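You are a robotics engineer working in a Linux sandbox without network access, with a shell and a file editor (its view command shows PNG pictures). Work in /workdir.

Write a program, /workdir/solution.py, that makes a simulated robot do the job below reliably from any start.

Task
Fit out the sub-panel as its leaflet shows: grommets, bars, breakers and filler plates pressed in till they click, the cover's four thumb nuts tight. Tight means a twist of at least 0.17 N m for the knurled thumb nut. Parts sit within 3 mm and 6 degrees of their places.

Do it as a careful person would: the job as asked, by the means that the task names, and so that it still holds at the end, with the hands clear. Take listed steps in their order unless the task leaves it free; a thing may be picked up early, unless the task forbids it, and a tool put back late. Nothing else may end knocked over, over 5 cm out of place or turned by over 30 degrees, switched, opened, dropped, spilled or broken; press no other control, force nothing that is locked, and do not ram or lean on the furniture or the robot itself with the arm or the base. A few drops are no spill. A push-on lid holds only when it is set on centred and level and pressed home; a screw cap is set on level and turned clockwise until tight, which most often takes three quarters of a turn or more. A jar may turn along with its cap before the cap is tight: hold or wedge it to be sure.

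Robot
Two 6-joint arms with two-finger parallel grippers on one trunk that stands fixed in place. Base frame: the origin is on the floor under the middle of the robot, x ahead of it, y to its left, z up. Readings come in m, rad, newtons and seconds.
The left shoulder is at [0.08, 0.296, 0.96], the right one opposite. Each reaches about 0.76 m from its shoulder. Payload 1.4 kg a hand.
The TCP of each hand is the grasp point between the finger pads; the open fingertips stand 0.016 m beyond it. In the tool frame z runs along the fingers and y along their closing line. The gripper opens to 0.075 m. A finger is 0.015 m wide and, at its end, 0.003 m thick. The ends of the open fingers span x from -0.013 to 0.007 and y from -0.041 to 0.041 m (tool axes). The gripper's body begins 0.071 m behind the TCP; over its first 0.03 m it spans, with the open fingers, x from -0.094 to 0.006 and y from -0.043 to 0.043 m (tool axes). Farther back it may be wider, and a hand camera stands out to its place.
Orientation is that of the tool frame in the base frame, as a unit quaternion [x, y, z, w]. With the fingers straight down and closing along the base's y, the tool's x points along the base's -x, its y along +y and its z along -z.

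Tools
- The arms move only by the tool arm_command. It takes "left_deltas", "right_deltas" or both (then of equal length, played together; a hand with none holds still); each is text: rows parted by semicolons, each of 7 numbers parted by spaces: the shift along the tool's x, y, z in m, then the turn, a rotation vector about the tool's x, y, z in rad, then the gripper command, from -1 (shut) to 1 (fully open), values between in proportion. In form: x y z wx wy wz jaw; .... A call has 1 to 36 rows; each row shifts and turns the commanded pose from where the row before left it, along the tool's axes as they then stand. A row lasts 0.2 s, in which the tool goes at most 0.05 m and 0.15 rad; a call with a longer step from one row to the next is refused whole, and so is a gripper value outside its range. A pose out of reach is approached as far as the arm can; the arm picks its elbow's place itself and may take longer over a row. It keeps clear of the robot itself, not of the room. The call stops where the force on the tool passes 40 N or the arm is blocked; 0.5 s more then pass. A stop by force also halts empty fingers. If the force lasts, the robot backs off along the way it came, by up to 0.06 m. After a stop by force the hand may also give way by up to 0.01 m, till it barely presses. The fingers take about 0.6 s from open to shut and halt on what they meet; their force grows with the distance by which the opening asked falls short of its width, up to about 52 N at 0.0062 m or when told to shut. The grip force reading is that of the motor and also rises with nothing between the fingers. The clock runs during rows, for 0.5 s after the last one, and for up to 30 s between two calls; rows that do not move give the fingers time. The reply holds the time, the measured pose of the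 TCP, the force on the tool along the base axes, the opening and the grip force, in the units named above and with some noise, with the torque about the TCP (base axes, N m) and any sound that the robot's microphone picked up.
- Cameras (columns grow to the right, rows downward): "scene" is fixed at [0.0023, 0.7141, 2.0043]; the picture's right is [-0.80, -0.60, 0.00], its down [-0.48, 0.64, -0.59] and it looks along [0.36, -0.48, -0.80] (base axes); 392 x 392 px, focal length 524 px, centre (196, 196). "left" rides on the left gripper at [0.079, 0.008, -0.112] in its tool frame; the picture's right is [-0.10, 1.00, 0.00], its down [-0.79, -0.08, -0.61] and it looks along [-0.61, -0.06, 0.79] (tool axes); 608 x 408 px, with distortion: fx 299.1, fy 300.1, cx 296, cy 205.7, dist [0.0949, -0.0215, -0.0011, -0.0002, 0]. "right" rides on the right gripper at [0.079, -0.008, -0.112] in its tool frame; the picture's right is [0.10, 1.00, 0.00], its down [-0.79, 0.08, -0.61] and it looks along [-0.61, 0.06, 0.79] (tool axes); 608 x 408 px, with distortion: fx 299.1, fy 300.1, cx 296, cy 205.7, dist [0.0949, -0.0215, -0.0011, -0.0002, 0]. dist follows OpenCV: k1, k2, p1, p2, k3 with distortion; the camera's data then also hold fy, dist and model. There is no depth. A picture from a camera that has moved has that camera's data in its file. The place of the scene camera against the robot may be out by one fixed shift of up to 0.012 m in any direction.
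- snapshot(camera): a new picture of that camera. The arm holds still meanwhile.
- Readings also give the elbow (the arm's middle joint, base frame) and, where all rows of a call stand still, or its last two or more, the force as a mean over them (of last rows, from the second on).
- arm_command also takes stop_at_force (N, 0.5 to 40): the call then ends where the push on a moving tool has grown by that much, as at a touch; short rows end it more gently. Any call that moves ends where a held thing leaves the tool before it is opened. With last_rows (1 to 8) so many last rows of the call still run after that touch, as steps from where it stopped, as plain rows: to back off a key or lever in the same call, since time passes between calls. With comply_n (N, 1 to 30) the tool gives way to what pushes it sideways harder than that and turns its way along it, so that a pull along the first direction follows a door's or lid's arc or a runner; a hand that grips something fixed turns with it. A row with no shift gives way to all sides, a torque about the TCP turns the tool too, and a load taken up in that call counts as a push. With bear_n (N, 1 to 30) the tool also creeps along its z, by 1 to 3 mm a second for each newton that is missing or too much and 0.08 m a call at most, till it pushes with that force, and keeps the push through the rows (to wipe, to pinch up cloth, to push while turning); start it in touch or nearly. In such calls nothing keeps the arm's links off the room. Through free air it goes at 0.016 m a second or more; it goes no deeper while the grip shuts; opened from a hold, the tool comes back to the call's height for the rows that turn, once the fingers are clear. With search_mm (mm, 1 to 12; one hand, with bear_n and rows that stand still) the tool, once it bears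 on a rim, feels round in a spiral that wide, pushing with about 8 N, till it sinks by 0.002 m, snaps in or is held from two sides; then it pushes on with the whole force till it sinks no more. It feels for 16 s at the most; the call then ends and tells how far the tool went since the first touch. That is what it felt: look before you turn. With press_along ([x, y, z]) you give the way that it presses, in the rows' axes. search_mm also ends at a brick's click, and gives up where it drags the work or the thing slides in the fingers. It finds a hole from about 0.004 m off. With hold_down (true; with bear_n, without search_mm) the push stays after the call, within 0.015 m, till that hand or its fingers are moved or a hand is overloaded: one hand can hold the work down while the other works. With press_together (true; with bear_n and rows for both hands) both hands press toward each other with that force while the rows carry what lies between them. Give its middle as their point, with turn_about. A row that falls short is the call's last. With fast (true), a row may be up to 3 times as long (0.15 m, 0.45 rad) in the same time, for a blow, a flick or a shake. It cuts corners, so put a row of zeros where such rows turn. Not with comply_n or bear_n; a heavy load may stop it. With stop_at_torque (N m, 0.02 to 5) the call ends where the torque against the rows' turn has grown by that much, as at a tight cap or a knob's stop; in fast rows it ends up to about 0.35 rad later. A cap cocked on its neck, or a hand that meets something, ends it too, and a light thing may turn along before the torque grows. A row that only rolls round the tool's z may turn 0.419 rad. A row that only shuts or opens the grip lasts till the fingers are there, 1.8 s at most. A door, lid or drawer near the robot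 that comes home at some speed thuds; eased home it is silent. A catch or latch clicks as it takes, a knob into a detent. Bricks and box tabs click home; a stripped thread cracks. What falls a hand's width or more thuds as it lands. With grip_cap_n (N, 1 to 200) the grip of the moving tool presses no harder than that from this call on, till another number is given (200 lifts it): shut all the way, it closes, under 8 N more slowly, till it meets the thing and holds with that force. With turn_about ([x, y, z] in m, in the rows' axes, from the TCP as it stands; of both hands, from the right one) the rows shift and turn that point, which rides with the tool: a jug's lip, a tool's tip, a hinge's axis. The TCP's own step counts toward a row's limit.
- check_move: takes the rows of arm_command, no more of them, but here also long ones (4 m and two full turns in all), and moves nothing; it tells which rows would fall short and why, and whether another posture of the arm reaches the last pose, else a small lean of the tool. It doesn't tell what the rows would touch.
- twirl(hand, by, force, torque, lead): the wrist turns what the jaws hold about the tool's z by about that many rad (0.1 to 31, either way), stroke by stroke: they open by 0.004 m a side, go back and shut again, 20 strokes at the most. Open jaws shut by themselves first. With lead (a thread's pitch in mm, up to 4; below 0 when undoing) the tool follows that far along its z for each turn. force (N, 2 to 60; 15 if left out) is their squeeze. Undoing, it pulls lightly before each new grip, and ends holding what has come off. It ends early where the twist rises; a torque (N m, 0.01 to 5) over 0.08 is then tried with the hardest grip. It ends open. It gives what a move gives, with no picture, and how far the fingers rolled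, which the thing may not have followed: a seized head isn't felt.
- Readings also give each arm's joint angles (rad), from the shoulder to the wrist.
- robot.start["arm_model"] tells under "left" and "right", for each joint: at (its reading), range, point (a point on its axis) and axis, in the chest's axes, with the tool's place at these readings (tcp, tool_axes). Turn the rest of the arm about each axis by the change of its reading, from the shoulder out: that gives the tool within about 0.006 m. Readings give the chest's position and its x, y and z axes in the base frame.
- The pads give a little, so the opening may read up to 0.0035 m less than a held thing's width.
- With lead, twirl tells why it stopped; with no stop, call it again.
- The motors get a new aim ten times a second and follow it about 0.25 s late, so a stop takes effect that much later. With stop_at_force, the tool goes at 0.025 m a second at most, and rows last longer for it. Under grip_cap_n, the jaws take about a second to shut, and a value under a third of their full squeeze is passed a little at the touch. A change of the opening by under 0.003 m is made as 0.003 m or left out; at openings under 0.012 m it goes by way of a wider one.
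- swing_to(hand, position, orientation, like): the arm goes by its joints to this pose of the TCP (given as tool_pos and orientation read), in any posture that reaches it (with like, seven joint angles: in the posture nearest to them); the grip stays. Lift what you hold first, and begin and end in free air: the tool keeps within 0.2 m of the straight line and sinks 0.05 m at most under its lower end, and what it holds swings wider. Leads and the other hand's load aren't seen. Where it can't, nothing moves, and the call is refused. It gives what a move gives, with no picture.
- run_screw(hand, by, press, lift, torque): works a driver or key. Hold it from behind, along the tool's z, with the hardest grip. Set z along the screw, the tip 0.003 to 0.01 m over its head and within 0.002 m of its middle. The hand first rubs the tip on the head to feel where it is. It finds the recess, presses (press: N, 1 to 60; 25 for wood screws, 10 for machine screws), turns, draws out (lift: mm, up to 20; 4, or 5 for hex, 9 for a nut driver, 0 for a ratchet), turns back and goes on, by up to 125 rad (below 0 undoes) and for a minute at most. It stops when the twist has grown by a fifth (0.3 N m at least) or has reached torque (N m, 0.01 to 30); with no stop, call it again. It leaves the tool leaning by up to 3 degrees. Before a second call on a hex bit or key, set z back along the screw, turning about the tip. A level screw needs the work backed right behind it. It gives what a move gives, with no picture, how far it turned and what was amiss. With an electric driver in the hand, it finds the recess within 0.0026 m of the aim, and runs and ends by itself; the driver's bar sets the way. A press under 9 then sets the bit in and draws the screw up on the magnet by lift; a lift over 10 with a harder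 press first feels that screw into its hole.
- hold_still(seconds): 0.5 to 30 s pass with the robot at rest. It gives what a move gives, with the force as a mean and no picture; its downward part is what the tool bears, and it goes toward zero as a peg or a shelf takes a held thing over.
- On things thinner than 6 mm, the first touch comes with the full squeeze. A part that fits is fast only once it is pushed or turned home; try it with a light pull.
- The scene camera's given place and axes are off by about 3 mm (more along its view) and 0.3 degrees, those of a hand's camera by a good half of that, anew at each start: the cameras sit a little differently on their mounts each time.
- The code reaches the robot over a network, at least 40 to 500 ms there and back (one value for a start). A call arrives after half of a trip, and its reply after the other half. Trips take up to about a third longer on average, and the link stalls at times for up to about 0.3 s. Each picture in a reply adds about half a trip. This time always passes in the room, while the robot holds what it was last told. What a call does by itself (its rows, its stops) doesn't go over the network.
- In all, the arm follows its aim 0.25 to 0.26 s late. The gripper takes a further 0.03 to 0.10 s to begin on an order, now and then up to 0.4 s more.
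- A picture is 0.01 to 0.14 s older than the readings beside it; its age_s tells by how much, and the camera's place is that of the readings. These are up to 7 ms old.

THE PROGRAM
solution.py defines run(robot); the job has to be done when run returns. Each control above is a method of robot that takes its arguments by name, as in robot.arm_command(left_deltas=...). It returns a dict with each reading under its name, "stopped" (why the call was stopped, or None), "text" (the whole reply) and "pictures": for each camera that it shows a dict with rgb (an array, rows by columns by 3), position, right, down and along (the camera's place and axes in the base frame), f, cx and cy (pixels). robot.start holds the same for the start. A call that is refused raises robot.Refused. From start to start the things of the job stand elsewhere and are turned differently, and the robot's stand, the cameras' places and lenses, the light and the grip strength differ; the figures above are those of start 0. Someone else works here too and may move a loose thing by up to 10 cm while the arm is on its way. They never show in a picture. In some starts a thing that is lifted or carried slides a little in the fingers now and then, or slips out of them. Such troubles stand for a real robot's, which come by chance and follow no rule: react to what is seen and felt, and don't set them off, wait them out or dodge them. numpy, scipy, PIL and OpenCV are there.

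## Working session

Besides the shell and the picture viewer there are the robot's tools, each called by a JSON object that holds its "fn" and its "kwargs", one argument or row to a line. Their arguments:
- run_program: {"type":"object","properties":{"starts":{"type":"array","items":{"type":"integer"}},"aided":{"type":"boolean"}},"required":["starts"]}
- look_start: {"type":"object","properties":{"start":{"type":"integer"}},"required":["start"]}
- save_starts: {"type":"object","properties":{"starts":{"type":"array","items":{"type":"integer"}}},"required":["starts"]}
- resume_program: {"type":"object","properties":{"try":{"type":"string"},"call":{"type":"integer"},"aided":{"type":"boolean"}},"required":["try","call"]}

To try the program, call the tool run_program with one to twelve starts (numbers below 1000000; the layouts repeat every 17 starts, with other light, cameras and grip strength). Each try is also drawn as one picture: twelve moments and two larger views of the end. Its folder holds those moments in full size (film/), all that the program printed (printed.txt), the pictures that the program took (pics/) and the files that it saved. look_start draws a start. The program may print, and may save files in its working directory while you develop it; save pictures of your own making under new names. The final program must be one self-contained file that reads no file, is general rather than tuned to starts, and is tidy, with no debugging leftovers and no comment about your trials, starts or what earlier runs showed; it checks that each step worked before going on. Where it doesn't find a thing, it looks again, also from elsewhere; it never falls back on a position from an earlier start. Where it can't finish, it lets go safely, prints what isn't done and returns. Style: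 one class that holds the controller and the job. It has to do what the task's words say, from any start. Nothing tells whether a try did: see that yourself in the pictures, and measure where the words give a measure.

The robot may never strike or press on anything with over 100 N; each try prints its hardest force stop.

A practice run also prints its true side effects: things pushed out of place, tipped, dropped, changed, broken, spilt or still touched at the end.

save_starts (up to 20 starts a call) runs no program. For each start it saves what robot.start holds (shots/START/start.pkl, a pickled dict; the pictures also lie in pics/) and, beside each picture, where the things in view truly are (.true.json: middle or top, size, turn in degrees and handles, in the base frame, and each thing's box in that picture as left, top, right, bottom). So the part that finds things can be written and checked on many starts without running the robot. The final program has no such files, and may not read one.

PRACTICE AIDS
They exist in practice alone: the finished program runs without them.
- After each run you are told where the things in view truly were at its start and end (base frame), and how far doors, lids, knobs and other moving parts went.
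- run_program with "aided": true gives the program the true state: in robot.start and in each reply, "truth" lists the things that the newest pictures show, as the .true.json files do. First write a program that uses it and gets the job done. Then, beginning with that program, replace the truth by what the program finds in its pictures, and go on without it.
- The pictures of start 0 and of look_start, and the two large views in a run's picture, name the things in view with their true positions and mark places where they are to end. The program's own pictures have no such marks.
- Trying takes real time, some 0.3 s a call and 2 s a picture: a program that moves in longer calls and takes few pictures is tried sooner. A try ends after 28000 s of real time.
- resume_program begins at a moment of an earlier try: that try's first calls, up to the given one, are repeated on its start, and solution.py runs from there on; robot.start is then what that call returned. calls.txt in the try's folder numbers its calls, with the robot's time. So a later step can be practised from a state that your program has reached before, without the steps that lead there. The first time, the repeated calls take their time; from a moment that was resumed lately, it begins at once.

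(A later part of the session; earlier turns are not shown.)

```bash
cd /workdir; ls -la src tools; wc src/*
```

```text
src:
total 160
drwxr-xr-x  2 agent agent  4096 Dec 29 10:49 .
drwxr-xr-x 15 agent agent  4096 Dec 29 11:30 ..
-rw-r--r--  1 agent agent  6497 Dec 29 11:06 a_geom.py
-rw-r--r--  1 agent agent 19837 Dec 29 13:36 b_vision.py
-rw-r--r--  1 agent agent  5662 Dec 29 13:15 c_models.py
-rw-r--r--  1 agent agent 10575 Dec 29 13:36 d_parts.py
-rw-r--r--  1 agent agent  8878 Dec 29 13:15 e_job.py
-rw-r--r--  1 agent agent 16072 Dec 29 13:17 f_motion.py
-rw-r--r--  1 agent agent 12326 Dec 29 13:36 g_find.py
-rw-r--r--  1 agent agent  9705 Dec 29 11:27 h_plan.py
-rw-r--r--  1 agent agent 17154 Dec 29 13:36 i_act.py
-rw-r--r--  1 agent agent 10746 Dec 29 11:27 i_free.py
-rw-r--r--  1 agent agent 11370 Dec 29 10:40 j_seat.py
-rw-r--r--  1 agent agent  3574 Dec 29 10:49 k_run.py

tools:
total 400
drwxr-xr-x  2 agent agent  4096 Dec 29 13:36 .
drwxr-xr-x 15 agent agent  4096 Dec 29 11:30 ..
-rw-r--r--  1 agent agent   871 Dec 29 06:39 a1.py
-rw-r--r--  1 agent agent  2286 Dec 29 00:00 arm.py
-rw-r--r--  1 agent agent  1855 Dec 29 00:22 ba.py
-rw-r--r--  1 agent agent  2366 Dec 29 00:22 ba2.py
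-rw-r--r--  1 agent agent  2466 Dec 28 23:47 base.py
-rw-r--r--  1 agent agent  1992 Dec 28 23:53 base2.py
-rw-r--r--  1 agent agent   462 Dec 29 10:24 build.py
-rw-r--r--  1 agent agent  1582 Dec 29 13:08 c1.py
-rw-r--r--  1 agent agent  1326 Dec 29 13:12 c10.py
-rw-r--r--  1 agent agent  1099 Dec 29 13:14 c11.py
-rw-r--r--  1 agent agent  2109 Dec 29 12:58 c2.py
-rw-r--r--  1 agent agent   567 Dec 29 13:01 c3.py
-rw-r--r--  1 agent agent  1417 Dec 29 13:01 c4.py
-rw-r--r--  1 agent agent  1716 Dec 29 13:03 c5.py
-rw-r--r--  1 agent agent  3188 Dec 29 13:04 c6.py
-rw-r--r--  1 agent agent   788 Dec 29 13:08 c7.py
-rw-r--r--  1 agent agent   877 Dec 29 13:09 c8.py
-rw-r--r--  1 agent agent   534 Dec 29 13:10 c9.py
-rw-r--r--  1 agent agent   349 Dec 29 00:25 cal3.py
-rw-r--r--  1 agent agent  1665 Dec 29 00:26 cal4.py
-rw-r--r--  1 agent agent  3262 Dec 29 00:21 calfit.py
-rw-r--r--  1 agent agent  1027 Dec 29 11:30 clumsy.py
-rw-r--r--  1 agent agent   730 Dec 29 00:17 crop.py
-rw-r--r--  1 agent agent  3633 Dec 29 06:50 d1.py
-rw-r--r--  1 agent agent   498 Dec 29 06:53 d10.py
-rw-r--r--  1 agent agent  1658 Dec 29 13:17 d11.py
-rw-r--r--  1 agent agent   469 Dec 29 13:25 d12.py
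-rw-r--r--  1 agent agent  1160 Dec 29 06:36 d2.py
-rw-r--r--  1 agent agent  1280 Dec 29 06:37 d3.py
-rw-r--r--  1 agent agent   359 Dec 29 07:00 d4.py
-rw-r--r--  1 agent agent   371 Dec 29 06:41 d5.py
-rw-r--r--  1 agent agent   807 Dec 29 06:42 d6.py
-rw-r--r--  1 agent agent  1237 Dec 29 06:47 d7.py
-rw-r--r--  1 agent agent   558 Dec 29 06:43 d8.py
-rw-r--r--  1 agent agent   584 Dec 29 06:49 d9.py
-rw-r--r--  1 agent agent  2327 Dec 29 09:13 dbg.py
-rw-r--r--  1 agent agent  3933 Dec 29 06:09 dev.py
-rw-r--r--  1 agent agent  4218 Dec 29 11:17 dry.py
-rw-r--r--  1 agent agent   325 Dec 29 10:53 ed.py
-rw-r--r--  1 agent agent  2416 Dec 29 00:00 exp.py
-rw-r--r--  1 agent agent   861 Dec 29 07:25 full.py
-rw-r--r--  1 agent agent  1258 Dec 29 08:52 h1.py
-rw-r--r--  1 agent agent  1004 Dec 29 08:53 h2.py
-rw-r--r--  1 agent agent  1390 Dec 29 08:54 h3.py
-rw-r--r--  1 agent agent   756 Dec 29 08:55 h4.py
-rw-r--r--  1 agent agent   741 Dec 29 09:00 h5.py
-rw-r--r--  1 agent agent  1581 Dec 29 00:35 hm.py
-rw-r--r--  1 agent agent  1625 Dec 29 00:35 hm2.py
-rw-r--r--  1 agent agent   846 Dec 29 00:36 hm3.py
-rw-r--r--  1 agent agent   683 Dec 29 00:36 hm4.py
-rw-r--r--  1 agent agent  2790 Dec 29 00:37 hm5.py
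-rw-r--r--  1 agent agent  1639 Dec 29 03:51 k1.py
-rw-r--r--  1 agent agent  1085 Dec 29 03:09 k2.py
-rw-r--r--  1 agent agent  1263 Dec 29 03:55 k3.py
-rw-r--r--  1 agent agent   570 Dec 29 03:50 k4.py
-rw-r--r--  1 agent agent  1478 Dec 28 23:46 kin.py
-rwxr-xr-x  1 agent agent   169 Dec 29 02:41 lg
-rw-r--r--  1 agent agent   692 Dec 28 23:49 mont.py
-rw-r--r--  1 agent agent  1444 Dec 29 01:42 p1.py
-rw-r--r--  1 agent agent  1358 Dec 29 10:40 p2.py
-rw-r--r--  1 agent agent   902 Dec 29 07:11 p3.py
-rw-r--r--  1 agent agent   504 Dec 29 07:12 p4.py
-rw-r--r--  1 agent agent  1503 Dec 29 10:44 p5.py
-rw-r--r--  1 agent agent  1654 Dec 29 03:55 panel_new.py
-rwxr-xr-x  1 agent agent   270 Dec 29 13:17 par
-rw-r--r--  1 agent agent  4622 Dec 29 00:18 pm.py
-rwxr-xr-x  1 agent agent   259 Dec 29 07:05 prof
-rwxr-xr-x  1 agent agent   164 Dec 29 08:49 r
-rw-r--r--  1 agent agent   476 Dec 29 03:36 res.py
-rw-r--r--  1 agent agent  4606 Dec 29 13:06 retune.py
-rwxr-xr-x  1 agent agent   253 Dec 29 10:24 rs
-rwxr-xr-x  1 agent agent   250 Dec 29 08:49 seg
-rwxr-xr-x  1 agent agent  2080 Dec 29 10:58 sg
-rw-r--r--  1 agent agent   541 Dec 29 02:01 show.py
-rw-r--r--  1 agent agent   995 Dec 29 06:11 stats.py
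-rw-r--r--  1 agent agent  1507 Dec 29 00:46 t1.py
-rw-r--r--  1 agent agent  1615 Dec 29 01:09 t10.py
-rw-r--r--  1 agent agent  1218 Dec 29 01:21 t11.py
-rw-r--r--  1 agent agent   385 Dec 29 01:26 t12.py
-rw-r--r--  1 agent agent   554 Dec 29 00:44 t2.py
-rw-r--r--  1 agent agent   748 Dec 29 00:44 t3.py
-rw-r--r--  1 agent agent  1192 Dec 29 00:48 t4.py
-rw-r--r--  1 agent agent  1579 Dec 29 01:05 t5.py
-rw-r--r--  1 agent agent   669 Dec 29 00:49 t6.py
-rw-r--r--  1 agent agent   886 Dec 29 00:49 t7.py
-rw-r--r--  1 agent agent   781 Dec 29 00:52 t8.py
-rw-r--r--  1 agent agent  1046 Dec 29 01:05 t9.py
-rw-r--r--  1 agent agent  1210 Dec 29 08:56 tr.py
-rw-r--r--  1 agent agent  3497 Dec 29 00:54 tune.py
-rw-r--r--  1 agent agent 10343 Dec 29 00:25 vis.py
-rw-r--r--  1 agent agent  1193 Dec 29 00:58 x1.py
-rw-r--r--  1 agent agent  2131 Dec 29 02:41 x2.py
-rw-r--r--  1 agent agent   821 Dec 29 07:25 x3.py
   176    977   6497 src/a_geom.py
   338   2663  19837 src/b_vision.py
    88    832   5662 src/c_models.py
   175   1490  10575 src/d_parts.py
   163    993   8878 src/e_job.py
   265   1851  16072 src/f_motion.py
   196   1468  12326 src/g_find.py
   141   1096   9705 src/h_plan.py
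   308   1873  17154 src/i_act.py
   166   1133  10746 src/i_free.py
   209   1286  11370 src/j_seat.py
    85    357   3574 src/k_run.py
  2310  16019 132396 total
```

```bash
cd /workdir; cat src/a_geom.py src/b_vision.py
```

```text
"""Fit out the sub-panel: grommets, bars, breakers, cover, thumb nuts and filler plates.

Everything is found by fitting solid models to the hand cameras' pictures. The panel also serves as the
target on which the arms' readings are calibrated. Poses are 4 x 4 matrices in metres; models are drawn in mm.
"""
from contextlib import suppress
from functools import lru_cache
from types import SimpleNamespace as NS

import cv2
import numpy as np
from scipy.spatial import ConvexHull
from scipy.spatial.transform import Rotation

# ---------------------------------------------------------------- poses

X, Y, Z = 0, 1, 2
UP = np.array([0.0, 0.0, 1.0])
QUARTER = np.pi / 2


def frame(shift=(0, 0, 0), turn=(0, 0, 0)):
    shift, turn = np.broadcast_arrays(np.asarray(shift, float), np.asarray(turn, float))
    T = np.zeros(shift.shape[:-1] + (4, 4))
    T[..., :3, :3] = Rotation.from_rotvec(turn.reshape(-1, 3).copy()).as_matrix().reshape(T[..., :3, :3].shape)
    T[..., :3, 3], T[..., 3, 3] = shift, 1
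    return T


def about(axis, angle):
    angle = np.asarray(angle, float)
    T = np.zeros(angle.shape + (4, 4))
    i, j = (axis + 1) % 3, (axis + 2) % 3
    T[..., axis, axis] = T[..., 3, 3] = 1
    T[..., i, i] = T[..., j, j] = np.cos(angle)
    T[..., j, i] = np.sin(angle)
    T[..., i, j] = -T[..., j, i]
    return T


def inv(T):
    out = np.zeros_like(T)
    out[..., :3, :3] = np.swapaxes(T[..., :3, :3], -1, -2)
    out[..., :3, 3] = -(out[..., :3, :3] @ T[..., :3, 3:])[..., 0]
    out[..., 3, 3] = 1
    return out


def put(T, points):
    """Points (n, 3) carried by one pose or by each of a stack of poses; one point by one pose."""
    points = np.asarray(points, float)
    shift = T[..., :3, 3] if points.ndim == 1 else T[..., None, :3, 3]
    return points @ np.swapaxes(T[..., :3, :3], -1, -2) + shift


def twist(T):
    """A pose as its shift and rotation vector."""
    turn = Rotation.from_matrix(T[..., :3, :3].reshape(-1, 3, 3)).as_rotvec()
    return np.concatenate([T[..., :3, 3], turn.reshape(T.shape[:-2] + (3,))], -1)


def untwist(v):
    return frame(v[..., :3], v[..., 3:])


def flat_poses(rows, height):
    """Level poses from rows of x, y and yaw."""
    T = about(Z, rows[..., 2])
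    T[..., :2, 3], T[..., Z, 3] = rows[..., :2], height
    return T


def lifted(T, height):
    return frame(np.multiply.outer(height, UP)) @ T


def aimed(at, heading, lean, roll=0):
    """A tool pose with the fingers leaning from straight down toward a heading."""
    return frame(at) @ about(Z, heading) @ about(Y, np.pi - lean) @ about(Z, roll)


def norm(v):
    return np.linalg.norm(v, axis=-1)


def grid(*axes):
    return np.stack(np.meshgrid(*axes, indexing='ij'), -1).reshape(-1, len(axes))


def between(knots, step):
    """Rows that run straight from knot to knot in steps of at most this size, without the last knot."""
    return np.vstack([np.linspace(a, b, 1 + int(np.abs(b - a).max() / step), endpoint=False) for a, b in zip(knots, knots[1:])])


def settle_fit(misses, x, trusted):
    """Robust least squares for a nearly linear problem; the first `trusted` misses are never outliers."""
    for _ in range(2):
        r = misses(x)
        J = np.array([misses(x + d) - r for d in 1e-5 * np.eye(len(x))]).T * 1e5
        w = np.ones(len(r))
        for _ in range(8):
            d = -np.linalg.solve(J.T @ (J * w[:, None]), J.T @ (w * r))
            w[trusted:] = 1 / (1 + ((r + J @ d)[trusted:] / 2.5) ** 2)
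        x = x + d
    return x


# ---------------------------------------------------------------- the arm

AXES = (Z, Y, Y, Y, X, Z)
JOINTS = [0, 1, 3, 4, 5, 6]
MASSES = ((1, (0, 0, 0.13), 1.2), (2, (-0.04, 0, 0.12), 0.9), (3, (0, 0, 0.04), 0.4), (4, (0, 0, 0.02), 0.4),
          (5, (0, 0, 0.07), 0.6))


def arm_geometry(model, chest):
    """Links and limits of an arm, with its joints counted from the upright posture."""
    at, axis, point, limits = (np.array(model[key])[JOINTS] for key in ('at', 'axis', 'point', 'range'))
    side = np.sign(axis[0, Z])
    sign, zero = np.array([side, 1, 1, 1, side, side]), np.array([0, 0, 0, 0, np.pi / 2, 0])
    q = (at - zero) * sign
    point = np.vstack([point, model['tcp']]) + chest
    point[4] = point[5] = point[5] + axis[5] * ((point[4] - point[5]) @ axis[5])
    links, T = [], np.eye(4)
    for i in range(7):
        links.append(put(inv(T), point[i]))
        T = T @ frame(links[-1]) @ (about(AXES[i], q[i]) if i < 6 else np.eye(4))
    limits = np.sort((limits - zero[:, None]) * sign[:, None], 1)
    return NS(links=np.array(links), shifts=frame(links), limits=limits, sign=sign, zero=zero)


def link_frames(arm, q):
    T, out = np.eye(4), []
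    for i in range(6):
        T = T @ arm.shifts[i] @ about(AXES[i], q[..., i])
        out.append(T)
    return out + [T @ arm.shifts[6]]


def forward(arm, q):
    return link_frames(arm, q)[6]


def inverse(arm, T):
    L, R = arm.links, T[..., :3, :3]
    wrist = T[..., :3, 3] - R @ L[6] - L[0]
    q0 = np.arctan2(wrist[..., Y], wrist[..., X])
    M = about(Z, -q0)[..., :3, :3] @ R
    pitch = np.arctan2(M[..., 0, 2], M[..., 2, 2]) % (2 * np.pi)
    r = np.hypot(wrist[..., X], wrist[..., Y]) - L[1, X] - L[4, Z] * np.sin(pitch)
    h = wrist[..., Z] - L[1, Z] - L[4, Z] * np.cos(pitch)
    upper, fore = L[2, Z], np.hypot(L[3, X], L[3, Z])
    elbow = np.arccos(((r * r + h * h - upper ** 2 - fore ** 2) / (2 * upper * fore)).clip(-1, 1))
    q1 = np.arctan2(r, h) - np.arctan2(fore * np.sin(elbow), upper + fore * np.cos(elbow))
    q2 = elbow + np.arctan2(-L[3, X], L[3, Z])
    return np.stack([q0, q1, q2, pitch - q1 - q2, -np.arcsin(M[..., 1, 2].clip(-1, 1)),
                     np.arctan2(M[..., 1, 0], M[..., 1, 1])], -1)


def slack(arm, q):
    """How far a posture is from the joints' limits and from a stretched elbow."""
    return np.minimum(np.minimum(q - arm.limits[:, 0], arm.limits[:, 1] - q).min(-1), q[..., 2] - 0.45)


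def sag(arm, q):
    """What the joints give under the arm's weight, unseen by the motors."""
    F = link_frames(arm, q)
    torque = np.zeros(q.shape)
    for j in (3, 4):
        for link, centre, mass in MASSES:
            if link >= j:
                lever = F[link][..., :3, :3] @ np.array(centre) + F[link][..., :3, 3] - F[j][..., :3, 3]
                torque[..., j] -= (np.cross(lever, 9.81 * mass * UP) * F[j][..., :3, AXES[j]]).sum(-1)
    return np.array([0, 0, 0, 0.009, 0, 0]) * torque + np.array([0, 0, 0, 0.002, 0.004, 0]) * np.tanh(torque / 0.1)


# ---------------------------------------------------------------- solid models and their fit to pictures

PAINTS = dict(wood=(165, 130, 92), board=(140, 100, 50), steel=(128, 128, 130), black=(48, 45, 42), hole=(40, 28, 16),
              copper=(215, 120, 65), white=(205, 198, 185), metal=(175, 172, 166), green=(40, 120, 50),
              red=(190, 45, 40), blue=(45, 85, 175), brass=(200, 155, 50), yellow=(215, 160, 25), hand=(55, 53, 50))
PAINT = {name: i for i, name in enumerate(PAINTS)}
COLOURS = [PAINT[name] for name in ('green', 'red', 'blue', 'yellow', 'copper')]
TINT = np.log(np.array(list(PAINTS.values()), float) + 20)
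OPPONENT = np.array([[1 / 3, 1 / 3, 1 / 3], [0.9, -0.9, 0], [0.45, 0.45, -0.9]])


def solid(paint, corners, step=2.5, edges=True):
    """A convex solid, with marks spread along its edges."""
    pts = np.array(corners, float) / 1000
    hull = ConvexHull(pts)
    planes, face = np.unique(np.round(hull.equations, 6) + 0.0, axis=0, return_inverse=True)
    marks = []
    for i, neighbours in enumerate(hull.neighbors if edges else []):
        for j in neighbours:
            if i < j and face[i] != face[j]:
                a, b = pts[list(set(hull.simplices[i]) & set(hull.simplices[j]))]
                count = max(1, round(norm(b - a) * 1000 / step))
                for t in (np.arange(count) + 0.5) / count:
                    marks.append([*(a + t * (b - a)), *(b - a) / norm(b - a), *planes[face[i], :3], *planes[face[j], :3]])
    low, high = pts.min(0), pts.max(0)
    return NS(paint=PAINT[paint], planes=planes, pts=pts, faces=pts[hull.simplices], normals=hull.equations[:, :3],
              low=low, high=high, radius=norm(pts - (low + high) / 2).max(), marks=np.array(marks).reshape(-1, 12))


def box(paint, x, y, z, foot=0, top=0, **options):
    """x and y are spans, or lengths about zero; the foot and the top may be chamfered."""
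    x, y = [np.array((-v / 2, v / 2) if np.isscalar(v) else v) for v in (x, y)]
    levels = (z[0], foot), (z[0] + foot, 0), (z[1] - top, 0), (z[1], top)
    return solid(paint, np.unique(np.vstack([grid(x + (c, -c), y + (c, -c), [h]) for h, c in levels]), axis=0), **options)


def rod(paint, at, diameter, span, axis=Z, sides=16, **options):
    angle = (np.arange(sides) + 0.5) * 2 * np.pi / sides
    radius = np.resize(diameter, 2) / 2 / np.cos(np.pi / sides) ** 0.67
    pts = np.array([(at[0] + r * np.cos(a), at[1] + r * np.sin(a), h) for a in angle for r, h in zip(radius, span)])
    return solid(paint, pts[:, {Z: [0, 1, 2], Y: [0, 2, 1]}[axis]], **options)


def shape(solids):
    low, high = np.min([s.low for s in solids], 0), np.max([s.high for s in solids], 0)
    return NS(solids=solids, marks=np.vstack([s.marks for s in solids]), low=low, high=high, corners=grid(*zip(low, high)),
              owner=np.concatenate([np.full(len(s.marks), i) for i, s in enumerate(solids)]),
              mids=np.array([(s.low + s.high) / 2 for s in solids]), radii=np.array([s.radius for s in solids]))


def shell(solids, spacing):
    """Points all over the surface of some solids."""
    pts = [s.pts for s in solids]
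    for corners in np.vstack([s.faces for s in solids]):
        n = int(np.ceil(2 * norm(corners - np.roll(corners, 1, 0)).max() / spacing))
        share = grid(np.arange(n + 1), np.arange(n + 1)) / n
        pts.append(corners[0] + share[share.sum(1) <= 1] @ (corners[1:] - corners[0]))
    pts = np.vstack(pts)
    return pts[np.unique(np.round(pts / spacing), axis=0, return_index=True)[1]]


def gaps(things, pts, far=0.02):
    """How far each point is from the nearest of a list of (shape, pose); below zero inside one."""
    if pts.size > 300000 and len(pts) > 1:
        return np.concatenate([gaps(things, half, far) for half in np.array_split(pts, 2)])
    flat = np.ascontiguousarray(pts.reshape(-1, 3).T)
    out, low, high = np.full(flat.shape[1], far), flat.min(1, initial=9) - far, flat.max(1, initial=-9) + far
    for model, T in things:
        corners = put(T, model.corners)
        if (corners.min(0) < high).all() and (corners.max(0) > low).all():
            local = T[:3, :3].T @ (flat - T[:3, 3:])
            near = np.flatnonzero((np.abs(local - model.corners.mean(0)[:, None]) < (model.high - model.low)[:, None] / 2 + far).all(0))
            local = local[:, near]
            for s in model.solids if len(near) else ():
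                if s.high[Z] - s.low[Z] > 4e-4:
                    out[near] = np.minimum(out[near], (s.planes[:, :3] @ local + s.planes[:, 3:]).max(0))
    return out.reshape(pts.shape[:-1])


def cast(scene, rays):
    """The nearest hit of each camera ray on a list of (shape, pose in the camera's frame)."""
    n = len(rays)
    hit = NS(depth=np.full(n, 9.0), thing=np.full(n, -1), solid=np.full(n, -1), paint=np.full(n, -1),
             normal=np.zeros((n, 3)))
    length2 = (rays ** 2).sum(1)
    for k, (model, T) in enumerate(scene):
        eye, local = -T[:3, 3] @ T[:3, :3], rays @ T[:3, :3]
        rel = model.mids - eye
        near = (rel ** 2).sum(1)[:, None] - np.maximum(rel @ local.T, 0) ** 2 / length2 < model.radii[:, None] ** 2
        for i in np.flatnonzero(near.any(1)):
            s, idx = model.solids[i], np.flatnonzero(near[i])
            slope = s.planes[:, :3] @ local[idx].T + 1e-12
            t = -(s.planes[:, :3] @ eye + s.planes[:, 3])[:, None] / slope
            enter = np.where(slope < 0, t, -9)
            first = enter.max(0)
            ok = (first < np.where(slope > 0, t, 9).min(0)) & (first > 0) & (first < hit.depth[idx])
            if ok.any():
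                idx = idx[ok]
                hit.depth[idx], hit.thing[idx], hit.solid[idx], hit.paint[idx] = first[ok], k, i, s.paint
                hit.normal[idx] = s.planes[enter[:, ok].argmax(0), :3] @ T[:3, :3].T
    return hit


def develop(picture):
    """A picture freed of its distortion, with the camera's pose as it was read."""
    (h, w), f, centre = picture['rgb'].shape[:2], picture['f'], np.array([picture['cx'], picture['cy']])
    lens = np.array([[f, 0, centre[0]], [0, picture.get('fy', f), centre[1]], [0, 0, 1]])
    f *= 1.06
    ideal = np.array([[f, 0, centre[0]], [0, f, centre[1]], [0, 0, 1]])
    distortion = np.array(picture.get('dist', np.zeros(5)), float)
    mx, my = cv2.initUndistortRectifyMap(lens, distortion, None, ideal, (w, h), cv2.CV_32FC1)
    rgb = cv2.remap(picture['rgb'].astype(np.float32), mx, my, cv2.INTER_CUBIC, borderMode=cv2.BORDER_REPLICATE)
    axes = Rotation.from_matrix(np.array([picture[key] for key in ('right', 'down', 'along')]).T)
    return NS(log=np.log(cv2.GaussianBlur(rgb.clip(0, 255), (0, 0), 0.8) + 20), f=f, centre=centre, size=np.array([w, h]),
              rgb=rgb.clip(0, 255).astype(np.uint8),  #dbg
              valid=(mx > 1) & (mx < w - 2) & (my > 3) & (my < h - 2), read=frame(picture['position'], axes.as_rotvec()))


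def pixels(view, P):
    return P[..., :2] / np.maximum(P[..., 2:], 1e-3) * view.f + view.centre


def rays_at(view, uv):
    return np.c_[(uv - view.centre) / view.f, np.ones(len(uv))]


def sample(image, uv):
    flat = np.asarray(uv, np.float32).reshape(-1, 2)
    where = np.vstack([flat, np.zeros((256 - len(flat) % 256, 2), np.float32)]).reshape(-1, 256, 2)
    out = cv2.remap(image, where, None, cv2.INTER_LINEAR, borderMode=cv2.BORDER_REPLICATE)
    return out.reshape(-1, *image.shape[2:])[:len(flat)].reshape(*uv.shape[:-1], *image.shape[2:])


def outline(view, model, T, others=()):
    """The edge marks of a model that the camera can see, with the colour step expected across each."""
    m, R = model.marks, T[:3, :3]
    P = put(T, m[:, :3])
    front_a, front_b = (m[:, 6:9] @ R.T * P).sum(1) < 0, (m[:, 9:] @ R.T * P).sum(1) < 0
    smooth = (m[:, 6:9] * m[:, 9:]).sum(1) > 0.85
    uv = pixels(view, P)
    inside = (P[:, Z] > 0.02) & (uv > 3).all(1) & (uv < view.size - 4).all(1)
    idx = np.flatnonzero(np.where(smooth, front_a != front_b, front_a | front_b) & inside)
    idx = idx[view.valid[uv[idx, 1].astype(int), uv[idx, 0].astype(int)]]
    P, uv = P[idx], uv[idx]
    along = pixels(view, P + m[idx, 3:6] @ R.T * 1e-3) - uv
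    span = norm(along) + 1e-9
    normal = along[:, ::-1] * (-1, 1) / span[:, None]
    hit = cast([(model, T), *others], rays_at(view, np.vstack([uv + normal * d for d in (-0.15, 0.15, -2, 2)])))
    thing, owner, depth, paint, face = (a.reshape(4, len(idx), *a.shape[1:])
                                        for a in (hit.thing, hit.solid, hit.depth, hit.paint, hit.normal))
    before = depth < P[:, Z] - 0.002
    own = ((thing[:2] == 0) & (owner[:2] == model.owner[idx]) & (np.abs(depth[:2] - P[:, Z]) < 0.002)).any(0)
    covered = before[:2].any(0) | ((thing[2:] != 0) & before[2:]).any(0)
    differs = (paint[2] != paint[3]) | ((face[2] * face[3]).sum(1) < 0.8) | (np.abs(depth[2] - depth[3]) > 0.012)
    clean = (paint[0] == paint[2]) & (paint[1] == paint[3])
    keep = own & ~covered & differs & clean & (span > 0.25e-3 * view.f / P[:, Z])
    step = np.where((paint[2:] >= 0).all(0)[:, None], TINT[paint[3]] - TINT[paint[2]], 0) @ OPPONENT.T
    return NS(idx=idx[keep], pts=m[idx[keep], :3], normal=normal[keep], step=step[keep], uv=uv[keep])


def matches(view, marks, uv, reach):
    """For each mark: how far across its edge the picture's edge lies, and how sure that is.

    A lens blurs light, not its logarithm, so each profile is bent back; it keeps its span."""
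    t = np.arange(-reach - 1.5, reach + 1.6, 0.5)
    profile = sample(view.log, uv[:, None] + marks.normal[:, None] * t[:, None])
    span = np.ptp(profile, axis=1, keepdims=True) + 1e-3
    profile = np.exp(1.4 * (profile - profile.max(1, keepdims=True))) * span / -np.expm1(-1.4 * span) @ OPPONENT.T
    slope, t = profile[:, 2:] - profile[:, :-2], t[1:-1]
    size = norm(marks.step)[:, None]
    signed = np.maximum((slope * (marks.step / (size + 1e-9))[:, None]).sum(2), 0)
    r = np.where(size > 0.45, signed, np.abs(slope[..., 0]))
    peak = (r[:, 1:-1] >= r[:, :-2]) & (r[:, 1:-1] > r[:, 2:])
    merit = peak * np.sqrt(r[:, 1:-1]) * np.exp(-0.5 * (t[1:-1] / (0.8 * reach)) ** 2)
    k, found = merit.argmax(1) + 1, merit.max(1) > 0
    a, b, c = (r[np.arange(len(k)), k + d] for d in (-1, 0, 1))
    offset = t[k] + 0.25 * (a - c) / np.minimum(a - 2 * b + c, -1e-6)
    return found * offset, found * b ** 2 / (b ** 2 + 0.04 ** 2)


def jacobian(view, T, marks):
    """Pixels across each edge per small shift and turn of the model in its own axes."""
    P = put(T, marks.pts)
    g = np.c_[marks.normal, -(marks.normal * P[:, :2]).sum(1) / P[:, Z]] * (view.f / P[:, 2:]) @ T[:3, :3]
    return np.c_[g, np.cross(marks.pts, g)]


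def fit(view, model, T, others=(), prior=None, reaches=(8, 5, 3, 2, 1.5), centre=None):
    """Draw a model's pose in the camera's frame onto the picture's edges; None if too little of it shows."""
    prior = stiffness(0.02, 0.2) if prior is None else prior
    back = inv(T if centre is None else centre)
    for reach in reaches:
        marks = outline(view, model, T, others)
        if len(marks.idx) < 10:
            return None
        for _ in range(3):
            offset, sure = matches(view, marks, pixels(view, put(T, marks.pts)), reach)
            J, away, d = jacobian(view, T, marks), twist(back @ T), np.zeros(6)
            for scale in (reach, reach / 2, reach / 3):
                w = sure / (1 + ((offset - J @ d) / scale) ** 2) ** 2 / 4
                info = J.T @ (J * w[:, None])
                d = np.linalg.solve(info + prior, J.T @ (w * offset) - prior @ away)
            T = T @ untwist(d)
    good = sure * np.exp(-0.5 * ((offset - J @ d) / 0.7) ** 2)
    return NS(T=T, info=info, score=good.mean(), count=len(good), marks=marks, good=good)


def stiffness(shift, turn, at=np.eye(4)):
    """The information matrix of a pose that is known to within these spreads at a frame that it carries."""
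    carry = np.kron(np.eye(2), at[:3, :3].T) @ np.block([[np.eye(3), np.cross(at[:3, 3], np.eye(3))], [np.zeros((3, 3)), np.eye(3)]])
    return carry.T @ np.diag(1 / np.r_[np.resize(shift, 3), np.resize(turn, 3)] ** 2) @ carry


# Lightness, warmth and greenness of each paint against the table's wood, and their spreads.
LOOKS = dict(wood=((-0.05, 0, 0), (0.22, 0.06, 0.015)), board=((-0.34, 0.12, 0.02), (0.2, 0.07, 0.017)),
             steel=((-0.1, -0.33, -0.025), (0.34, 0.08, 0.013)), black=((-0.55, -0.32, -0.022), (0.42, 0.1, 0.013)),
             hole=((-1.3, 0.1, -0.01), (0.25, 0.15, 0.035)), copper=((-0.1, 0.35, -0.06), (0.35, 0.18, 0.035)),
             white=((0.42, -0.28, -0.013), (0.3, 0.07, 0.012)), metal=((0.2, -0.33, -0.02), (0.28, 0.07, 0.012)),
             green=((-0.45, -0.33, 0.33), (0.5, 0.14, 0.12)), red=((-0.2, 0.42, -0.35), (0.45, 0.26, 0.11)),
             blue=((-0.15, -0.97, -0.08), (0.4, 0.25, 0.035)), brass=((0, 0.37, 0.16), (0.4, 0.12, 0.05)),
             yellow=((0, 0.55, 0.23), (0.27, 0.22, 0.08)), hand=((-0.8, -0.2, -0.02), (0.25, 0.09, 0.015)))
COARSE = 2


def coarse_pixels(view):
    return grid(np.arange(0, view.size[1], COARSE), np.arange(0, view.size[0], COARSE))[:, ::-1].astype(float)


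def tones(view):
    """Lightness, warmth and greenness of each pixel of a coarse grid."""
    return view.log[::COARSE, ::COARSE] @ np.array([[1 / 3, 1, -0.5], [1 / 3, 0, 1], [1 / 3, -1, -0.5]])


def wood_tone(views, usual=None):
    """The commonest warm tone where the views look onto the table, or the commonest one near a usual tone."""
    seen = []
    for view in views:
        rays = rays_at(view, coarse_pixels(view)) @ view.pose[:3, :3].T
        spot = view.pose[:3, 3] + rays * ((TABLE_Z - view.pose[Z, 3]) / np.minimum(rays[:, 2:], -1e-3))
        near = (np.abs(spot[:, :2] - (0.42, 0)) < (0.24, 0.55)).all(1) & view.valid[::COARSE, ::COARSE].ravel()
        seen.append(tones(view).reshape(-1, 3)[near])
    seen = np.vstack(seen)
    wood = start = np.quantile(seen, (0.6, 0.85, 0.5), axis=0).diagonal() if usual is None else usual
    for spread in ((1, 0.08, 0.012), (1, 0.06, 0.012), (0.5, 0.06, 0.012), (0.4, 0.05, 0.012), (0.3, 0.05, 0.012)):
        w = np.exp(-0.5 * (((seen - wood) / spread) ** 2).sum(1))
        wood = (w @ seen + 200 * start) / (w.sum() + 200)
    return wood


def rate_paints(view):
    """How well each paint suits each pixel of a coarse grid; the table sets the white balance, and glare has no hue."""
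    features = (tones(view) - wood_tone([view], view.hand.wood)).astype(np.float32)
    trust = np.where(view.log[::COARSE, ::COARSE].max(-1, keepdims=True) > np.log(268), np.float32((1, 0.2, 0.01)), 1)
    suits = np.stack([-2.5 * np.log1p((trust * ((features - mean) / spread) ** 2).sum(-1) / 4) - 0.3 * np.log(spread.prod())
                      for mean, spread in np.array([LOOKS[name] for name in PAINTS], np.float32)], -1)
    return np.maximum(suits - suits.max(-1, keepdims=True), -4).astype(np.float16)


def speckles(model, count):
    """Points spread over a model's open surface: place, normal, paint and the area that each stands for."""
    random, rows = np.random.default_rng(0), []
    areas = [norm(np.cross(s.faces[:, 1] - s.faces[:, 0], s.faces[:, 2] - s.faces[:, 0])) / 2 for s in model.solids]
    worth = [4 if s.paint in COLOURS else 1 for s in model.solids]
    for s, area, k in zip(model.solids, areas, worth):
        n = int(np.ceil(count * k * area.sum() / sum(a.sum() for a in areas)))
        which = np.searchsorted(np.cumsum(area) / area.sum(), (np.arange(n) + 0.5) / n)
        pts = np.einsum('nk,nki->ni', random.dirichlet((1, 1, 1), n), s.faces[which])
        above = pts + s.normals[which] * 4e-4
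        free = np.all([(above @ o.planes[:, :3].T + o.planes[:, 3]).max(1) > 0 for o in model.solids], 0)
        rows.append(np.c_[pts, s.normals[which], np.full(n, s.paint), np.full(n, area.sum() / n)][free])
    return np.vstack(rows)


def explain(view, scene, afresh=True):
    """Note on a view's coarse grid the depth of the known things (shape, pose) and how well their paints suit it."""
    size = view.suits.shape[:2]
    if afresh:
        view.depth, view.known = np.float32(9) * view.valid[::COARSE, ::COARSE], view.suits[..., 0].astype(np.float32)
        view.depth[[0, -1]] = view.depth[:, [0, -1]] = 0
    for model, T in scene:
        T = inv(view.pose) @ T
        corners = put(T, model.corners)
        uv = pixels(view, corners) / COARSE if corners[:, Z].min() > 0.01 else np.array([(0, 0), view.size])
        (u0, v0), (u1, v1) = (np.clip(limit, 0, size[::-1]).astype(int) for limit in (uv.min(0), uv.max(0) + 2))
        v, u = grid(np.arange(v0, v1), np.arange(u0, u1)).T
        hit = cast([(model, T)], rays_at(view, np.c_[u, v] * COARSE))
        near = (hit.thing >= 0) & (hit.depth < view.depth[v, u])
        v, u = v[near], u[near]
        view.depth[v, u], view.known[v, u] = hit.depth[near], view.suits[v, u, hit.paint[near]]


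def exact_gain(view, model, pose):
    """How much better a view is explained with one more thing in it."""
    trial = NS(**{**vars(view), 'depth': view.depth.copy(), 'known': view.known.copy()})
    explain(trial, [(model, pose)], afresh=False)
    return (trial.known - view.known).sum()


def gains(view, dots, poses):
    """For each pose: how much better the picture is explained with the thing there, and the pixels seen."""
    T = (inv(view.pose) @ poses).astype(np.float32)
    dots = dots.astype(np.float32)
    P = T[:, :3, :3] @ dots[:, :3].T + T[:, :3, 3:]
    facing = -(np.einsum('nji,nj->ni', T[:, :3, :3], T[:, :3, 3]) @ dots[:, 3:6].T + (dots[:, :3] * dots[:, 3:6]).sum(1))
    depth = np.maximum(P[:, Z], 0.01)
    u, v = (((P[:, i] / depth * view.f + view.centre[i]) / COARSE + 0.5).clip(0, view.depth.shape[1 - i] - 1).astype(int)
            for i in (X, Y))
    area = np.maximum(facing, 0) * dots[:, 7] * view.f ** 2 / depth ** 3 * (depth < view.depth[v, u] + 0.003)
    return (area * (view.suits[v, u, dots[:, 6].astype(int)] - view.known[v, u])).sum(1), area.sum(1)


def edge_gains(view, marks, poses, blur):
    """For each pose in the camera's frame: how much of the expected edges the picture shows there."""
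    soft = cv2.GaussianBlur(view.log, (0, 0), blur) @ OPPONENT.T.astype(np.float32)
    use = np.arange(len(marks.idx))[::len(marks.idx) // 200 + 1]
    size, uv = norm(marks.step[use]), pixels(view, put(poses, marks.pts[use]))
    step = sample(soft, uv + blur * marks.normal[use]) - sample(soft, uv - blur * marks.normal[use])
    agree = np.where(size > 0.45, (step * marks.step[use]).sum(-1) / (size + 1e-9), np.abs(step[..., 0]))
    return np.sqrt((agree * sample(view.valid.astype(np.float32), uv)).clip(0, 0.25)).sum(-1) / max(len(use), 1)


def seek(view, model, T, others, prior):
    """Like fit, for a pose that may be as far off as the prior allows: the best of several starts."""
    marks, random = outline(view, model, T, others), np.random.default_rng(0)
    if len(marks.idx) < 10:
        return None
    spread = np.linalg.cholesky(np.linalg.inv(prior))
    draws = random.normal(size=(1500, 6))
    for blur, size in ((3, 0.3), (2, 0.12), (1.2, 0)):
        merit = edge_gains(view, marks, T @ untwist(draws @ spread.T), blur) - 0.002 * (draws ** 2).sum(1)
        spots, best = pixels(view, put(T @ untwist(draws @ spread.T), marks.pts[::len(marks.pts) // 8])), []
        for _ in range(12 if size else 3):
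            best.append(merit.argmax())
            merit[norm(spots - spots[best[-1]]).mean(1) < 1.2 * blur + 1] = -9
        draws = (draws[best][:, None] + size * random.normal(size=(len(best), 60 if size else 1, 6))).reshape(-1, 6)
    fits = [fit(view, model, start, others, prior, (4, 2.5, 1.5, 1.5), T) for start in [T, *(T @ untwist(draws @ spread.T))]]
    return max(filter(None, fits), key=lambda found: found.score * found.count ** 0.3, default=None)
```

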